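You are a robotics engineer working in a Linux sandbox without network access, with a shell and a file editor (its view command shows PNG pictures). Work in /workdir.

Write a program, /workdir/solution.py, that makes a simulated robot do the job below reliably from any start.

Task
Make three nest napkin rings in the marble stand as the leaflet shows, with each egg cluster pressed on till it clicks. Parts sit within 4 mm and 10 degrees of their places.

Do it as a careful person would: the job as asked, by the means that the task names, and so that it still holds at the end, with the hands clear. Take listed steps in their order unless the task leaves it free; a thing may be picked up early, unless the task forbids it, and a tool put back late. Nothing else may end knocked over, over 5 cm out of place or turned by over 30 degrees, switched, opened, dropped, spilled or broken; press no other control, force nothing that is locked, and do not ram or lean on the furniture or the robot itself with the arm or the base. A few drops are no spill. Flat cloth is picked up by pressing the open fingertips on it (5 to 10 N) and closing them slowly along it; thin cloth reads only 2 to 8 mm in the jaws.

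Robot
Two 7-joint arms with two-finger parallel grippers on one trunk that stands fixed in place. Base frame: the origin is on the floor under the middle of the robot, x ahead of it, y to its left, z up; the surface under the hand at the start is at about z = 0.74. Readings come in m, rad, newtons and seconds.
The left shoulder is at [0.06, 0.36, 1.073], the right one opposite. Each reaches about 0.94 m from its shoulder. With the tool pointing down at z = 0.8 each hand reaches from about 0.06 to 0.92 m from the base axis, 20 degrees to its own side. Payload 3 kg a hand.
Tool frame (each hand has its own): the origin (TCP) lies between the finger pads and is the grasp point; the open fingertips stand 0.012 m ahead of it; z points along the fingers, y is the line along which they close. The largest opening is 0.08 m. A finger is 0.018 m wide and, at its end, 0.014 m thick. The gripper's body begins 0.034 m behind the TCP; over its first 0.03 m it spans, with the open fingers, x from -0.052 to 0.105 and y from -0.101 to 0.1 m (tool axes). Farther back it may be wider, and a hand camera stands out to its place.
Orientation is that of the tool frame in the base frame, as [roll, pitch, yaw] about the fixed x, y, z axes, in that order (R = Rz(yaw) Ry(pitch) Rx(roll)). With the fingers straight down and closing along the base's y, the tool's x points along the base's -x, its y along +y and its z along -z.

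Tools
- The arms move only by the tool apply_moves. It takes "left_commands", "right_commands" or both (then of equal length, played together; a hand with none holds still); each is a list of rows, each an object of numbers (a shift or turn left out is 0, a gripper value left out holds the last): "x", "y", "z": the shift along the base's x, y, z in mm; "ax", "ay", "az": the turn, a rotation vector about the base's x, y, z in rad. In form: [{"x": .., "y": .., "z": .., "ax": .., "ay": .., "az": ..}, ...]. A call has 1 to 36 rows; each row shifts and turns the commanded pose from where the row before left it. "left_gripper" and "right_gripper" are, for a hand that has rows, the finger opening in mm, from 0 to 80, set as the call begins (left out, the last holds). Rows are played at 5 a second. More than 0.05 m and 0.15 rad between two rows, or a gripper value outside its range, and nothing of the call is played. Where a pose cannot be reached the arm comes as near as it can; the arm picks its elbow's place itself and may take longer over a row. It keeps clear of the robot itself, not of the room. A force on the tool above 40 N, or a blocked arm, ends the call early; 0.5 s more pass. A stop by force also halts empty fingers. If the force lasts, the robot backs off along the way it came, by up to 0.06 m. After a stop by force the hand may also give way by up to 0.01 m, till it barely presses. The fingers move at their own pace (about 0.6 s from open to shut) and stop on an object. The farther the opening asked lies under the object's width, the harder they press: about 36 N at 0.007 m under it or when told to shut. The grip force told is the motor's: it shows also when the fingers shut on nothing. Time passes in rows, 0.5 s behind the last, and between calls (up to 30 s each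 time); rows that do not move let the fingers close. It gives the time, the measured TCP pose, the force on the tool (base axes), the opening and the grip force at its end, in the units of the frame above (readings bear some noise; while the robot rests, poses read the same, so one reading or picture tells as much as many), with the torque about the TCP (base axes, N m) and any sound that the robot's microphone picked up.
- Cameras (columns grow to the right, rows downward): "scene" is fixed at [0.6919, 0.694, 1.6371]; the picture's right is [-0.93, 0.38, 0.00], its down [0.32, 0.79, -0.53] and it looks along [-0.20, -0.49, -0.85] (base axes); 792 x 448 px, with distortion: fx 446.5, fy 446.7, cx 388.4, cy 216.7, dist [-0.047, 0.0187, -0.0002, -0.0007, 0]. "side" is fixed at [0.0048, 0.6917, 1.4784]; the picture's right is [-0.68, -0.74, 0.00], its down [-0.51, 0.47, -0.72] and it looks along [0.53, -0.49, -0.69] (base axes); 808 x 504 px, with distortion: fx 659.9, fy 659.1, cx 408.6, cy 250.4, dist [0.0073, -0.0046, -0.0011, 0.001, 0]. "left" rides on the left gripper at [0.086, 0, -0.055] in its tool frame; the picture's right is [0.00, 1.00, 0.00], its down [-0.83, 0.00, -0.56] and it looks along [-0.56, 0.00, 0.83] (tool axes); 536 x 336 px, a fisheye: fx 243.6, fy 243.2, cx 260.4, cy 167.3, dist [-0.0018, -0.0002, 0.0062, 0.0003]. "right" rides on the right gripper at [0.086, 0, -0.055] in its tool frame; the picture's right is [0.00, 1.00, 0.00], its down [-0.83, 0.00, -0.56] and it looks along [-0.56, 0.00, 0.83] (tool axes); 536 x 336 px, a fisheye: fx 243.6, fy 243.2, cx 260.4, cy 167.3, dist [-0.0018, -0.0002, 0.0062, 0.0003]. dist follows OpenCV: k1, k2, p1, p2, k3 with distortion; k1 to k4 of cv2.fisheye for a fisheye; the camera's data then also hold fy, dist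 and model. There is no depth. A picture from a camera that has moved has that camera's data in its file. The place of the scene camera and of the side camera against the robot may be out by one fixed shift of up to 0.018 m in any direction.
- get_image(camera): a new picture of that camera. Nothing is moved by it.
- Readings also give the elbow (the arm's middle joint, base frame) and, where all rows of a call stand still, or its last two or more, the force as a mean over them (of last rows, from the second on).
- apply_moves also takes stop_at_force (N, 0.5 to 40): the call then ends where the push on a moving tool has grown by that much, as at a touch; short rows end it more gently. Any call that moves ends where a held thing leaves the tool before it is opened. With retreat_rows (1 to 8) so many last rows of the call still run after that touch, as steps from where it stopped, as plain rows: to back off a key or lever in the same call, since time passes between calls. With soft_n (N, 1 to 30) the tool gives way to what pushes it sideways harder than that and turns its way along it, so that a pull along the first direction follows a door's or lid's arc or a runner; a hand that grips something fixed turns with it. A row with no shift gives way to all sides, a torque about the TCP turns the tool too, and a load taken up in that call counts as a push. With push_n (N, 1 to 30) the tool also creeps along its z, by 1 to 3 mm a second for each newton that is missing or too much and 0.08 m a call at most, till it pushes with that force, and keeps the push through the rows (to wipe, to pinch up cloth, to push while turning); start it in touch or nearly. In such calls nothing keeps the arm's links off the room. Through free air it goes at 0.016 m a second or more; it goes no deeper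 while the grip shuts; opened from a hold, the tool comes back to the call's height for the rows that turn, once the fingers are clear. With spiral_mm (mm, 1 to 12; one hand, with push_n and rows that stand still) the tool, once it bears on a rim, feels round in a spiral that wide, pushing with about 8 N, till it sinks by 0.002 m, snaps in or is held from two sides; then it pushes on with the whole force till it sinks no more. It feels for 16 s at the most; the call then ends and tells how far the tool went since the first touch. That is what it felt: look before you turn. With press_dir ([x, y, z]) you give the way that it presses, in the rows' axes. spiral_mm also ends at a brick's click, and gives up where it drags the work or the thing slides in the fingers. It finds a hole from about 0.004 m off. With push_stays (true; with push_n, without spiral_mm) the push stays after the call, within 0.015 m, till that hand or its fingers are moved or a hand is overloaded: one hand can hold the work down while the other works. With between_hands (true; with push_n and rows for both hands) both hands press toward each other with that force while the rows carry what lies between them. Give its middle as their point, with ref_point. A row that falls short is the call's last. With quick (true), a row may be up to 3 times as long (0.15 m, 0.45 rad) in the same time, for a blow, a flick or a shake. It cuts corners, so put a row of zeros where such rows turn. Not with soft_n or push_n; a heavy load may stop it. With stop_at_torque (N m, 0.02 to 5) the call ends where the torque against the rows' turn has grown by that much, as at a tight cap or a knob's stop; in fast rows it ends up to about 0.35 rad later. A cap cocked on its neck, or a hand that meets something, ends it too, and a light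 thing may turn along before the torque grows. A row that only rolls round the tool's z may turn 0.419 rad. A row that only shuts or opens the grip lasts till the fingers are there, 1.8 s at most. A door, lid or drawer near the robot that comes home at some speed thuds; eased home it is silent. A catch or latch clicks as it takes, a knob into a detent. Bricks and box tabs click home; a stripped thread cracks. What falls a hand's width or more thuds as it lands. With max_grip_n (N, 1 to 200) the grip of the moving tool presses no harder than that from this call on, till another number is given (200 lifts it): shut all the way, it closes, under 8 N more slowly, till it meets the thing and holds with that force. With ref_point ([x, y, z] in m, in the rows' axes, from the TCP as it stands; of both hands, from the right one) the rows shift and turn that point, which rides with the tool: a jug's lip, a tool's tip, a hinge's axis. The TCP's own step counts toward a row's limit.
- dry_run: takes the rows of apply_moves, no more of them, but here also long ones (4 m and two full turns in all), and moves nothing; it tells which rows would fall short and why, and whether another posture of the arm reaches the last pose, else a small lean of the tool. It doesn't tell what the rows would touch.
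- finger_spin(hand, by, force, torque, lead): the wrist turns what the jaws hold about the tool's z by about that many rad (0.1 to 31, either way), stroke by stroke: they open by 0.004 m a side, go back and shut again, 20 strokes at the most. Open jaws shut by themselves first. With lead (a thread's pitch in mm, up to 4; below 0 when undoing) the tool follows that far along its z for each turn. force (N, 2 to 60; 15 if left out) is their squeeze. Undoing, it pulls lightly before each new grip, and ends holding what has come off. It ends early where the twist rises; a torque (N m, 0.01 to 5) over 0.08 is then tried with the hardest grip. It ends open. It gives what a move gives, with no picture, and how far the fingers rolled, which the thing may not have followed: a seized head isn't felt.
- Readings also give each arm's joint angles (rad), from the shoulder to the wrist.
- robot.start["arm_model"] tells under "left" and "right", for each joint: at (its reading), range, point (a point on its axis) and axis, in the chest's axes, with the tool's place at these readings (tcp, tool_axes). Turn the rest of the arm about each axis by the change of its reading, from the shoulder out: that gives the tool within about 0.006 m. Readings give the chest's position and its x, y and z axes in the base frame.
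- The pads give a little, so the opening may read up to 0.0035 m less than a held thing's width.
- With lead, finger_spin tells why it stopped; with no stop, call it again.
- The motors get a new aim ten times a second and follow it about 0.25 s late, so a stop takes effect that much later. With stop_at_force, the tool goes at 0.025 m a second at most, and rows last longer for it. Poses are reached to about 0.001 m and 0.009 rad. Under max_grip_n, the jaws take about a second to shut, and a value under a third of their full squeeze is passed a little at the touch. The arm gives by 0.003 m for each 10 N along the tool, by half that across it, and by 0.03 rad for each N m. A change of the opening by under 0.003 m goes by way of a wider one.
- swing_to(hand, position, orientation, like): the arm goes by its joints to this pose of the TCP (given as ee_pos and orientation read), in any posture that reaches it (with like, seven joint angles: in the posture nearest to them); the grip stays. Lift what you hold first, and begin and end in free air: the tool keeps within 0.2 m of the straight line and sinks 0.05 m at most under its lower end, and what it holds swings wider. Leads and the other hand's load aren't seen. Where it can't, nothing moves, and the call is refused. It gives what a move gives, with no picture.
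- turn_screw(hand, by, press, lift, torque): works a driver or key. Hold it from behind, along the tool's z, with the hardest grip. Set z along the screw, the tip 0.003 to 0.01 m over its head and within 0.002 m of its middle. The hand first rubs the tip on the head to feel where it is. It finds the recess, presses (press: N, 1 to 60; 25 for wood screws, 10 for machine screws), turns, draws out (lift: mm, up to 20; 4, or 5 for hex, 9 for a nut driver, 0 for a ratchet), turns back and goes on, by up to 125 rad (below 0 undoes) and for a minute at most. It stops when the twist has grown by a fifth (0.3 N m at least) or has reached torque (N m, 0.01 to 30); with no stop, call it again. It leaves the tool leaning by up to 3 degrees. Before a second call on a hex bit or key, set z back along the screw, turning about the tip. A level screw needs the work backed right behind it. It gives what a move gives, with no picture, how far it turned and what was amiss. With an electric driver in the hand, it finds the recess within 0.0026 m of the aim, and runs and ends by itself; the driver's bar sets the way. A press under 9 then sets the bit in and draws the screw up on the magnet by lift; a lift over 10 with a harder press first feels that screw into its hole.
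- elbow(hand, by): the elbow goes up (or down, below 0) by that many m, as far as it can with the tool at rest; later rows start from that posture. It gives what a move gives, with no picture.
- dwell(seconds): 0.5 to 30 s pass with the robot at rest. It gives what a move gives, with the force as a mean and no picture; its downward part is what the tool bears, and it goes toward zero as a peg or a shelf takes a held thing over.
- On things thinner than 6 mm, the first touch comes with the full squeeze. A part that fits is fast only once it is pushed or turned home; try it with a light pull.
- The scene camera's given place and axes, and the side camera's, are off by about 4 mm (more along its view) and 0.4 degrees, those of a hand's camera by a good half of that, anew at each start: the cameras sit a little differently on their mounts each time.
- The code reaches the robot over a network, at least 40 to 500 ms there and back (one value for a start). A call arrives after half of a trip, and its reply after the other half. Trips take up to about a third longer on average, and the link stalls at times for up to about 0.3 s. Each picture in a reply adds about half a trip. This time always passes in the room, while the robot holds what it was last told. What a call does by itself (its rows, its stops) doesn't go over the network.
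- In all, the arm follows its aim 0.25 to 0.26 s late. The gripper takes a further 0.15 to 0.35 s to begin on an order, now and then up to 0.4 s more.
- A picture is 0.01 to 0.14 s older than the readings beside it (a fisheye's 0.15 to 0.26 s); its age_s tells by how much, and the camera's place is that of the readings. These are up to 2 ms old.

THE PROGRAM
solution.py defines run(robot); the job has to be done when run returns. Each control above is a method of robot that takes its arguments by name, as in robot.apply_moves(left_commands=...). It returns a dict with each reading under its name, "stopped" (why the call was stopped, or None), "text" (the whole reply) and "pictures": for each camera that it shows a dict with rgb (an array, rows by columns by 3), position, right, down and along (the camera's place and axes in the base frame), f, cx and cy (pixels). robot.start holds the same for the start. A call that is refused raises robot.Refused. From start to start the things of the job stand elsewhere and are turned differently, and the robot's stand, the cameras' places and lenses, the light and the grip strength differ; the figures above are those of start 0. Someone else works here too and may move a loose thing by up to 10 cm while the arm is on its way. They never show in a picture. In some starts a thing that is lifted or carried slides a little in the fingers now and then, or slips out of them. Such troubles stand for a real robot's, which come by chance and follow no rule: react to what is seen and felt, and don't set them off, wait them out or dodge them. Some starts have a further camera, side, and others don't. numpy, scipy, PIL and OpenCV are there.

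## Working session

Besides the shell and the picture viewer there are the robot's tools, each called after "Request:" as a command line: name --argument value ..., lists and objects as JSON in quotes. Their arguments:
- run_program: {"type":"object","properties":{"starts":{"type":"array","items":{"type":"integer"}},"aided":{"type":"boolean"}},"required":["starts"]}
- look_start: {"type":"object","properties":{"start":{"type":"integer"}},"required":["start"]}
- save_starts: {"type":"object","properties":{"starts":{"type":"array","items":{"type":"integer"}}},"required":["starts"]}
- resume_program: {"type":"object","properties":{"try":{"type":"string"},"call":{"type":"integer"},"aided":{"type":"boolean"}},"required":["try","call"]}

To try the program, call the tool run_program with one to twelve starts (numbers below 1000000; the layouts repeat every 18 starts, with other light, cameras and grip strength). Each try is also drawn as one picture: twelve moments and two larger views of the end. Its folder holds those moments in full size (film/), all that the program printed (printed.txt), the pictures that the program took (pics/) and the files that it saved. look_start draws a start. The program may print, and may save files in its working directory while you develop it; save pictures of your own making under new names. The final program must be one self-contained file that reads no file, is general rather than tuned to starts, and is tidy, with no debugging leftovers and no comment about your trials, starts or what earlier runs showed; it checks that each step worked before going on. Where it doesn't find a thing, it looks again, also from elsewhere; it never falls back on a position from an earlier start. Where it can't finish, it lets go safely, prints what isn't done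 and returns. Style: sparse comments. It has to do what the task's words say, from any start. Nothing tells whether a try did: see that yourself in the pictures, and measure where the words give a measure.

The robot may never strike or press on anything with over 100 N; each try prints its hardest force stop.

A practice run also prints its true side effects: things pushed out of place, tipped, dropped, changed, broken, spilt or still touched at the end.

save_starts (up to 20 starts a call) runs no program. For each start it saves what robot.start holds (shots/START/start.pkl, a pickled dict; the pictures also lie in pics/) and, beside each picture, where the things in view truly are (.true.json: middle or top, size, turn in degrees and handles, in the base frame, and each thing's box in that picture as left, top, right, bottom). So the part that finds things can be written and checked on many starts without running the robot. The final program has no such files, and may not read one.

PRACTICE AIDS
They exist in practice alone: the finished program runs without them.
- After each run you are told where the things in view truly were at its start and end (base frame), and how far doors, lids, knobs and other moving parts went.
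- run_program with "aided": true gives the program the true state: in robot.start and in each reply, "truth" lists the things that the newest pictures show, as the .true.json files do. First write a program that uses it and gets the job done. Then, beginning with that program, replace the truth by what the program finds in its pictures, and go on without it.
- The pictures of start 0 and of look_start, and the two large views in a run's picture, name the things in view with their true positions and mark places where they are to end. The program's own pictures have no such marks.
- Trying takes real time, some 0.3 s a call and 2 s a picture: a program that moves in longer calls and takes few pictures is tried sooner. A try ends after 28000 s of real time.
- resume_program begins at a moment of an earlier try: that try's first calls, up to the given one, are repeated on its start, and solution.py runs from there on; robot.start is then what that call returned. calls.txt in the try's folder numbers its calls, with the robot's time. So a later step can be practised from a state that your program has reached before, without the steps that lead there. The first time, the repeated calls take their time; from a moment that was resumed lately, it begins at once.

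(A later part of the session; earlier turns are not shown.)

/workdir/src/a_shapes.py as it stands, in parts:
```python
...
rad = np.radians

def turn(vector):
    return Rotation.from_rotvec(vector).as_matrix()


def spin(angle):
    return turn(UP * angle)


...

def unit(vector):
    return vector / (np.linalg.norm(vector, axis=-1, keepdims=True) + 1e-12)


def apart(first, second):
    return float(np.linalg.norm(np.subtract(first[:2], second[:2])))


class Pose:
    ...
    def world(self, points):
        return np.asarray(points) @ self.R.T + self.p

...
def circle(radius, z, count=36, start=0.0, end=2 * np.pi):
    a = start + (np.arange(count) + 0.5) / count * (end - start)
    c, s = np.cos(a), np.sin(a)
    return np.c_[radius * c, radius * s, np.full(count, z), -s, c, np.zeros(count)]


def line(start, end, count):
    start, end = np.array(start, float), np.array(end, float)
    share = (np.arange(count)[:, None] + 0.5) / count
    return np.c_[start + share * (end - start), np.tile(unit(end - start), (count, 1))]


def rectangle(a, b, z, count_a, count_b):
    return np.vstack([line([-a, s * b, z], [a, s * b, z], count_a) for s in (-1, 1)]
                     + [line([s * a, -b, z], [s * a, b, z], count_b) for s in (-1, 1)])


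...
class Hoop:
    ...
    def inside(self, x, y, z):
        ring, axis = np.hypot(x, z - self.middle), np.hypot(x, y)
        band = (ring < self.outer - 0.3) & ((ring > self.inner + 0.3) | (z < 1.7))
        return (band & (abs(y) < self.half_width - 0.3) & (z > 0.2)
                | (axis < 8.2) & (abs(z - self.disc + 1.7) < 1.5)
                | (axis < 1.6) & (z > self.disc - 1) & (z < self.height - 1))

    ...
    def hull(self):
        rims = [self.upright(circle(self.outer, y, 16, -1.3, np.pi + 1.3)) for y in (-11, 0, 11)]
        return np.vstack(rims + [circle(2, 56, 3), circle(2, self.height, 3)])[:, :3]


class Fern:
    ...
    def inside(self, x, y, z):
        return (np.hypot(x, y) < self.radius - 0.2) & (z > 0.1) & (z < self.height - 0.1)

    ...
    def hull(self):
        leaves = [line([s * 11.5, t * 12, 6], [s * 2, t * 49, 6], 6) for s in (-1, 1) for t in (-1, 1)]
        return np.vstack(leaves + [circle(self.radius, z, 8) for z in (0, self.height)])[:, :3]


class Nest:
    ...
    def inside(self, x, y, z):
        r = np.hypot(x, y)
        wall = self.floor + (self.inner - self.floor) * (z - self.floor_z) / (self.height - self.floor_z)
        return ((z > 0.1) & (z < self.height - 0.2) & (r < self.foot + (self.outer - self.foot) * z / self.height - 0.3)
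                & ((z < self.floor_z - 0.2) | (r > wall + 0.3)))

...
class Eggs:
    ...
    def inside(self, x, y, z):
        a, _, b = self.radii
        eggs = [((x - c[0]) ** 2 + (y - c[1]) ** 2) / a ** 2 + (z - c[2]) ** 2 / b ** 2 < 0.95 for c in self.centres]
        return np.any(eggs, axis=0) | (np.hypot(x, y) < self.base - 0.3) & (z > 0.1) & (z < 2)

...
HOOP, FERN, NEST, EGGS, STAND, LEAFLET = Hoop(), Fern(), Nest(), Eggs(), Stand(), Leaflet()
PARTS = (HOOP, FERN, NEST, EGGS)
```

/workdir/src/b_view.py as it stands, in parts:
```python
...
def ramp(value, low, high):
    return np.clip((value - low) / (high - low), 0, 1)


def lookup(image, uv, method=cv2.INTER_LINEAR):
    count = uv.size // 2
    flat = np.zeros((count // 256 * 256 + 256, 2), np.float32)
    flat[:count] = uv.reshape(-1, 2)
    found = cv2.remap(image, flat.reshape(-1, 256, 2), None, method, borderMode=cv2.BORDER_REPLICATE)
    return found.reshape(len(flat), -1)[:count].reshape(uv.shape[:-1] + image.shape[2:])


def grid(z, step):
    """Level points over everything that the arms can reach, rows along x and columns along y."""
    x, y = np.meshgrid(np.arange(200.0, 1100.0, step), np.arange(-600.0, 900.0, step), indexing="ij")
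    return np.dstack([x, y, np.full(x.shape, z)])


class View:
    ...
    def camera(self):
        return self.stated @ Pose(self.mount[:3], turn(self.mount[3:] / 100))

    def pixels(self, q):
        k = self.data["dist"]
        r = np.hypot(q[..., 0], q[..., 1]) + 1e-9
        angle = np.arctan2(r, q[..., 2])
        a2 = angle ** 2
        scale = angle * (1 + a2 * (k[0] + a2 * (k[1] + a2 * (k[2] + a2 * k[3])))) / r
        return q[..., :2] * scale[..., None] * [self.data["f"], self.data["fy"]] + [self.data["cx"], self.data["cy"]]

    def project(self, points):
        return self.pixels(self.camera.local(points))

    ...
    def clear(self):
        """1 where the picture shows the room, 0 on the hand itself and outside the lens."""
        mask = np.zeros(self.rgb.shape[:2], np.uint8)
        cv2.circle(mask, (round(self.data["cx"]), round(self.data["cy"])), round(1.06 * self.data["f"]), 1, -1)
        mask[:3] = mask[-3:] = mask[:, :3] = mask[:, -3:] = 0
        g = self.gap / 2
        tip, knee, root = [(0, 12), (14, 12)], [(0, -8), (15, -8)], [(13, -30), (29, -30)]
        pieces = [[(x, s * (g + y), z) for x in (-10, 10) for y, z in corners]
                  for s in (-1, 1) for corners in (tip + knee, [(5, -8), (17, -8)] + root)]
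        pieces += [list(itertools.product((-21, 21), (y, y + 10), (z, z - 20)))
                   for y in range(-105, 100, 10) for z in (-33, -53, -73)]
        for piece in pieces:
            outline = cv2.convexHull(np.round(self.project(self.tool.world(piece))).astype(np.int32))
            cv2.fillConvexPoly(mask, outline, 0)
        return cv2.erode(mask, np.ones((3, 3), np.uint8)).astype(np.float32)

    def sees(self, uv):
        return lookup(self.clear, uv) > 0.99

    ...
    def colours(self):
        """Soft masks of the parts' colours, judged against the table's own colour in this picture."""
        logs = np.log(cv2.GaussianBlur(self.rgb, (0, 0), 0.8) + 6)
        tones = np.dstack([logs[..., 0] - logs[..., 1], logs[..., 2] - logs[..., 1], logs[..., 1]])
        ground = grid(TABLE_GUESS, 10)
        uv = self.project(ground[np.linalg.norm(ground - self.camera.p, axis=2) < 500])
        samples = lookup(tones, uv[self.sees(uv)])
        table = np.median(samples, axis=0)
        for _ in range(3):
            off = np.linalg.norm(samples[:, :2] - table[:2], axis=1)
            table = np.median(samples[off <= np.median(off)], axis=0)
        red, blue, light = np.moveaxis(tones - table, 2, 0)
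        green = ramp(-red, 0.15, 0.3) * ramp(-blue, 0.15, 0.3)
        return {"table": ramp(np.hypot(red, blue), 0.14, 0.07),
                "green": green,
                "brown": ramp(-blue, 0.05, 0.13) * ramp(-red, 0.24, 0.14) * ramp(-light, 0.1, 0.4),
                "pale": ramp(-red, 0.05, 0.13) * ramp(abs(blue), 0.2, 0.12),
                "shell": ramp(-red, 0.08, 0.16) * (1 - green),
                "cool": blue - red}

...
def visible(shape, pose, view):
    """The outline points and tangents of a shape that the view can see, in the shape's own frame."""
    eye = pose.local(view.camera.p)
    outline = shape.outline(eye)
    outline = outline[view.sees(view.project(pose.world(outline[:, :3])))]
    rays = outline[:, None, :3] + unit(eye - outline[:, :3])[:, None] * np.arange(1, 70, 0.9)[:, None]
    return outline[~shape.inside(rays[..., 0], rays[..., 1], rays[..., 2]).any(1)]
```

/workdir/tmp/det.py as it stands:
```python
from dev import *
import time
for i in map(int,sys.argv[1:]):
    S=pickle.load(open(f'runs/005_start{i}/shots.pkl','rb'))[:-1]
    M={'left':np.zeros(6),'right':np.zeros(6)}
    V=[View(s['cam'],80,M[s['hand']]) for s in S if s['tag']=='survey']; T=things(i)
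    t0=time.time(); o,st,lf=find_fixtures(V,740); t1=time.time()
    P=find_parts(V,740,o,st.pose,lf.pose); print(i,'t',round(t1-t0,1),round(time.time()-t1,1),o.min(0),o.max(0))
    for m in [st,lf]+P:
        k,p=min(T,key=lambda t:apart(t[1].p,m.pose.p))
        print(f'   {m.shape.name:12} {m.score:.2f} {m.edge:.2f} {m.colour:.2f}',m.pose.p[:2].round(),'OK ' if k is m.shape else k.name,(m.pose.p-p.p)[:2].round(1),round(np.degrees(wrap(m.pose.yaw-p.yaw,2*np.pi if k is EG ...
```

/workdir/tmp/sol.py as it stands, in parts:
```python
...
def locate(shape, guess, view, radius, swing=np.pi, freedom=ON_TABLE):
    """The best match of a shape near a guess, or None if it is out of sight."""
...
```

```bash
cd /workdir && python - <<'E'
s=open('src/b_view.py').read()
s=s.replace('''        r = np.hypot(q[..., 0], q[..., 1]) + 1e-9
        angle = np.arctan2(r, q[..., 2])
        a2 = angle ** 2
        scale = angle * (1 + a2 * (k[0] + a2 * (k[1] + a2 * (k[2] + a2 * k[3])))) / r
        return q[..., :2] * scale[..., None] * [self.data["f"], self.data["fy"]] + [self.data["cx"], self.data["cy"]]
''','''        x, y, z = np.moveaxis(q, -1, 0)
        r = np.sqrt(x * x + y * y) + 1e-9
        angle = np.arctan2(r, z)
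        a2 = angle * angle
        scale = angle * (1 + a2 * (k[0] + a2 * (k[1] + a2 * (k[2] + a2 * k[3])))) / r
        return np.stack([x * scale * self.data["f"] + self.data["cx"], y * scale * self.data["fy"] + self.data["cy"]], -1)
''')
s=s.replace('''    def sees(self, uv):''','''    def shadow(self, points):
        """A mask of what the convex hull of the points covers in the picture."""
        mask = np.zeros(self.rgb.shape[:2], np.uint8)
        cv2.fillConvexPoly(mask, cv2.convexHull(np.round(self.project(points)).astype(np.int32)), 1)
        return mask

    def sees(self, uv):''')
s=s.replace('''        for piece in pieces:
            outline = cv2.convexHull(np.round(self.project(self.tool.world(piece))).astype(np.int32))
            cv2.fillConvexPoly(mask, outline, 0)
''','''        for piece in pieces:
            mask[self.shadow(self.tool.world(piece)) > 0] = 0
''')
open('src/b_view.py','w').write(s)
s=open('src/a_shapes.py').read()
s=s.replace('''def turn(vector):
    return Rotation.from_rotvec(vector).as_matrix()
''','''def turn(vector):
    return cv2.Rodrigues(np.asarray(vector, float))[0]
''')
s=s.replace('''        ring, axis = np.hypot(x, z - self.middle), np.hypot(x, y)''','''        ring, axis = length(x, z - self.middle), length(x, y)''')
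s=s.replace("(np.hypot(x, y) < self.radius","(length(x, y) < self.radius").replace("        r = np.hypot(x, y)\n","        r = length(x, y)\n").replace("(np.hypot(x, y) < self.base","(length(x, y) < self.base")
s=s.replace('''def unit(''','''def length(x, y):
    return np.sqrt(x * x + y * y)


def unit(''')
open('src/a_shapes.py','w').write(s)
s=open('src/b_view.py').read()
s=s.replace("r = np.sqrt(x * x + y * y) + 1e-9","r = length(x, y) + 1e-9").replace("ramp(np.hypot(red, blue)","ramp(length(red, blue)")
s=s.replace("np.arange(1, 70, 0.9)[:, None]","np.r_[1:12:0.9, 12:66:1.3][:, None]")
open('src/b_view.py','w').write(s)
E
cat > src/d_find.py <<'E'


# Finding things on the table.

class Chart:
    """A top view at one height; each cell comes from the nearest camera that sees it past the screens."""
    step = 4.0

    def __init__(self, views, z, screens=()):
        self.points = grid(z, self.step)
        nearest = np.full(self.points.shape[:2], 650.0)
        self.layers = {name: np.zeros(nearest.shape, np.float32) for name in views[0].colours}
        for view in views:
            uv = view.project(self.points)
            distance = np.linalg.norm(self.points - view.camera.p, axis=2)
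            better = view.sees(uv) & (distance < nearest)
            for screen in screens:
                better &= lookup(view.shadow(screen), uv) == 0
            nearest[better] = distance[better]
            for name, layer in self.layers.items():
                layer[better] = lookup(view.colours[name], uv[better])

    def table_outline(self):
        mask = cv2.morphologyEx(np.uint8(self.layers["table"] > 0.5), cv2.MORPH_OPEN, np.ones((5, 5), np.uint8))
        largest = max(cv2.findContours(mask, cv2.RETR_EXTERNAL, cv2.CHAIN_APPROX_SIMPLE)[0], key=cv2.contourArea)
        return np.array([self.points[row, column, :2] for column, row in cv2.convexHull(largest)[:, 0]])

    def peaks(self, pattern, angles, outline, count, spacing):
        """The poses within the outline where a pattern of (colour, points, weight) fits best."""
        cells = np.argwhere(cv2.erode(self.layers["table"], np.ones((3, 3))) < 0.5)
        cells = cells[within(outline, self.points[tuple(cells.T)], 15)]
        pad, width = 70, self.points.shape[1] + 140
        index = (cells + pad) @ [width, 1]
        scores = np.zeros((len(angles), len(cells)))
        for colour, points, weight in pattern:
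            layer = np.pad(self.layers[colour], pad).ravel()
            for score, angle in zip(scores, angles):
                offsets = np.round((points @ spin(angle).T)[:, :2] / self.step).astype(int) @ [width, 1]
                score += weight * layer[offsets[:, None] + index].mean(0)
        best, poses = scores.max(0), []
        while len(poses) < count and best.max(initial=0) > 0.45:
            i = best.argmax()
            poses.append(Pose(self.points[tuple(cells[i])], spin(angles[scores[:, i].argmax()])))
            best[np.linalg.norm(cells - cells[i], axis=1) * self.step < spacing] = 0
        return poses


def within(outline, points, margin=0.0):
    """Whether points lie inside a convex level outline, by at least the margin."""
    inward = unit(np.roll(outline, -1, axis=0) - outline)[:, ::-1] * [1, -1]
    inward *= np.sign(((outline.mean(0) - outline) * inward).sum(1))[:, None]
    return (points[..., :2] @ inward.T - (outline * inward).sum(1)).min(-1) > margin


def dots(outline):
    return outline[:, :3]


def row_at(x, count=30):
    return dots(line([x, -205, 0], [x, 205, 0], count))


PATTERNS = {
    STAND: [("pale", dots(rectangle(140, 22, 0, 16, 3)), 0.6), ("table", dots(rectangle(140, 22, 0, 16, 3)), -0.5),
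            ("table", dots(rectangle(170, 52, 0, 12, 6)), 0.4)],
    LEAFLET: [("pale", row_at(10), 0.4), ("table", row_at(-10), 0.3),
              ("table", np.array([(x, y, 0) for x in (4, 14) for y in (-240, -225, 225, 240)]), 0.3)],
    HOOP: [("pale", dots(circle(7, 0, 12)), 0.7), ("table", dots(circle(40, 0)), 0.3)],
    FERN: [("green", dots(rectangle(2, 38, 0, 1, 12)), 0.7), ("table", dots(rectangle(21, 36, 0, 0, 10)), 0.3)],
    NEST: [("brown", dots(circle(14, 0, 12)), 0.7), ("table", dots(circle(36, 0)), 0.3)],
    EGGS: [("shell", dots(circle(8, 0, 12)), 0.7), ("table", dots(circle(32, 0)), 0.3)],
}


def best_view(shape, pose, views):
    def merit(view):
        shown = view.sees(view.project(pose.world(shape.hull[shape.hull[:, 2] < 70]))).mean()
        return shown ** 2 / np.linalg.norm(pose.p - view.camera.p)
    return max(views, key=merit)


def confirm(shape, guesses, views, table, radius, swing):
    """Matches for the guesses, the most certain first."""
    guesses = [Pose([*guess.p[:2], table], guess.R) for guess in guesses]
    matches = [locate(shape, guess, best_view(shape, guess, views), radius, swing) for guess in guesses]
    return sorted(filter(None, matches), key=lambda match: -match.score)


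def find_fixtures(views, table):
    """The table's outline, and matches of the stand and of the leaflet."""
    low, high = Chart(views, table), Chart(views, table + STAND.height)
    outline = low.table_outline()
    stands = high.peaks(PATTERNS[STAND], rad(np.arange(0, 180, 4)), outline, 3, 30)
    leaflets = low.peaks(PATTERNS[LEAFLET], rad(np.arange(-45, 46, 2)), outline, 2, 15)
    return outline, confirm(STAND, stands, views, table, 16, 0.06), confirm(LEAFLET, leaflets, views, table, 12, 0.03)


def find_parts(views, table, outline, screens):
    """Matches of the loose parts, the most certain first."""
    matches = []
    for shape in PARTS:
        chart = Chart(views, table + shape.height / 2, screens)
        angles = rad(np.arange(0, 180, 10)) if shape is FERN else [0.0]
        guesses = [guess for guess in chart.peaks(PATTERNS[shape], angles, outline, 10, 30)
                   if all(apart(guess.p, match.pose.p) > 20 for match in matches if match.score > 0.45)]
        matches += confirm(shape, guesses, views, table, 22 if shape is HOOP else 12, 0.0 if shape is FERN else np.pi)
    kept = []
    for match in sorted(matches, key=lambda match: -match.score):
        if all(apart(match.pose.p, other.pose.p) > 28 for other in kept):
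            kept.append(match)
    return kept
E
sed -i 's/for shape in PARTS:\n        chart/XX/' src/d_find.py
python - <<'E'
s=open('/workdir/src/d_find.py').read()
s=s.replace("    for shape in PARTS:\n        chart","    for shape in reversed(PARTS):\n        chart")
open('/workdir/src/d_find.py','w').write(s)
s=open('/workdir/tmp/det.py').read()
s=s.replace("t1=time.time()\n","t1=time.time(); st=st[0]; lf=lf[0]\n").replace("st.pose,lf.pose)","[st.pose.world(STAND.hull),lf.pose.world(LEAFLET.hull)])")
s=s.replace("        print(f'","        if k is not m.shape or m.score<0.4 or apart(m.pose.p,p.p)>8: print(f'")
open('/workdir/tmp/det.py','w').write(s)
E
python tmp/det.py 18 19 20 21 22 23
```

```text
18 t 3.9 6.5 [ 268. -348.] [1056.  848.]
   leaflet      0.91 0.91 1.00 [824. 238.] egg cluster [ 89.4 106. ] -24.8
   hoop         0.34 0.48 0.72 [400. 507.] OK  [ 5.  -3.2] 0.4
   egg cluster  0.14 0.14 1.00 [1037. -288.] nest [ 300.2 -163. ] -0.0
   egg cluster  0.07 0.07 0.98 [1021. -248.] nest [ 283.6 -122.8] -0.0
   egg cluster  0.05 0.05 1.00 [1060.  489.] fern [334.8  79. ] 74.0
   egg cluster  0.05 0.05 1.00 [1026.  639.] fern [301.3 229.4] -47.0
   hoop         0.01 0.05 0.28 [509. 791.] OK  [-70.5 250.4] -72.7
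   hoop         0.01 0.05 0.28 [424. 790.] fern [-96.2 262.5] 9.0
   hoop         0.01 0.05 0.28 [664. 790.] OK  [ 83.9 249.3] -73.7
   hoop         0.01 0.06 0.19 [580. 783.] OK  [  0.  242.1] 39.4
   nest         0.00 0.31 0.00 [525. 252.] OK  [-7.6 67.4] 0.0
19 t 2.6 6.8 [ 332. -500.] [1096.  704.]
   leaflet      0.78 0.78 1.00 [869.  58.] hoop [53.6  6.8] -47.8
   hoop         0.42 0.42 1.00 [ 882. -152.] egg cluster [ 78. -34.] 64.9
   hoop         0.38 0.53 0.72 [571. 390.] OK  [-1.3 -0.6] 0.2
   hoop         0.36 0.45 0.80 [817.  51.] OK  [ 2.1 -0.3] 0.6
   hoop         0.31 0.56 0.57 [581. 185.] OK  [-2.2  0.5] -0.4
   egg cluster  0.29 0.29 1.00 [658. -58.] nest [64.5 -5.3] 0.0
   hoop         0.09 0.17 0.55 [852. 679.] fern [ 47.4 213.4] -61.7
   fern         0.09 0.12 0.72 [797. 338.] OK  [-27.9 -16.4] -6.2
   hoop         0.09 0.17 0.52 [786. -43.] egg cluster [-27.  -16.4] 91.9
   egg cluster  0.06 0.06 1.00 [713. 205.] hoop [130.4  20.3] -3.7
   nest         0.03 0.05 0.71 [336. 317.] hoop [-236.   -74.2] -65.0
   hoop         0.03 0.08 0.40 [410. 671.] fern [-230.5  200.5] -57.1
   nest         0.01 0.04 0.14 [360. 366.] hoop [-212.5  -25.1] -65.0
20 t 2.8 5.8 [ 268. -396.] [1056.  800.]
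   leaflet      0.87 0.87 1.00 [804. 241.] hoop [ 61.3 -11.2] -82.3
   egg cluster  0.20 0.20 1.00 [813.  31.] nest [  75.  -125.8] -0.0
   egg cluster  0.20 0.20 1.00 [528. 345.] hoop [-11.4 -76. ] 35.2
   egg cluster  0.14 0.14 1.00 [908.  13.] nest [ 170.1 -144.1] 0.0
   egg cluster  0.02 0.02 1.00 [1052.  -39.] nest [ 314.3 -195.7] -0.0
   hoop         0.01 0.05 0.28 [559. 752.] OK  [-44.6 200.4] -53.0
   nest         0.00 0.04 0.10 [757. 192.] OK  [18.8 35.3] 0.0
   nest         0.00 0.02 0.11 [758. 121.] OK  [ 20.4 -35.8] 0.0
21 t 2.5 6.4 [ 268. -556.] [1056.  652.]
   leaflet      0.87 0.87 1.00 [815.  68.] hoop [67.8 -6.3] -37.6
   hoop         0.38 0.62 0.61 [415.  37.] OK  [-1.6 -1. ] -1.3
   fern         0.22 0.27 0.80 [663. 436.] OK  [-18.4 -22.4] -0.2
   hoop         0.08 0.11 0.69 [527. 630.] fern [ 43.3 199.6] 19.4
   egg cluster  0.04 0.04 1.00 [1061.  326.] fern [ 380.  -131.8] 10.7
   hoop         0.04 0.08 0.50 [609. 631.] fern [-72.  172.8] 41.1
   egg cluster  0.03 0.03 1.00 [1060.  546.] fern [379.3  87.9] -17.3
   hoop         0.03 0.07 0.49 [701. 630.] fern [ 20. 172.] 48.0
   hoop         0.01 0.03 0.29 [983. 471.] fern [302.1  13. ] -23.0
   egg cluster  0.01 0.01 1.00 [1055.  475.] fern [374.2  17.1] 37.9
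22 t 2.9 8.0 [ 300. -500.] [1096.  692.]
   hoop         0.37 0.49 0.75 [468.  -1.] OK  [-2.5  1.6] -0.5
   egg cluster  0.13 0.20 0.67 [778. 315.] hoop [ 20.2 -19.6] -15.0
   egg cluster  0.05 0.05 1.00 [1097.  535.] fern [294.1 108.4] -41.6
   egg cluster  0.04 0.04 1.00 [1097.  356.] fern [293.7 -70.7] 40.2
   egg cluster  0.03 0.03 1.00 [1094.  388.] fern [291.2 -39. ] 58.5
   hoop         0.03 0.06 0.43 [393. 665.] fern [-176.4  147.3] -1.5
   hoop         0.02 0.05 0.40 [339. 664.] fern [-230.4  146.2] 4.4
23 t 2.6 7.0 [ 268. -496.] [1044.  696.]
   egg cluster  0.20 0.30 0.66 [720. 369.] hoop [ 20.1 -15.9] -53.5
   egg cluster  0.16 0.16 1.00 [581. 239.] fern [ -7.4 -87.7] 14.2
   hoop         0.07 0.20 0.36 [499. -96.] egg cluster [-33.7 -18.3] -64.8
   hoop         0.05 0.10 0.52 [521. 670.] fern [-100.9  195.6] 50.5
   hoop         0.02 0.05 0.42 [397. 669.] fern [-225.5  194.7] 55.2
   egg cluster  -0.01 -0.01 0.66 [1008.  412.] fern [263.2  -8.7] 59.6
```

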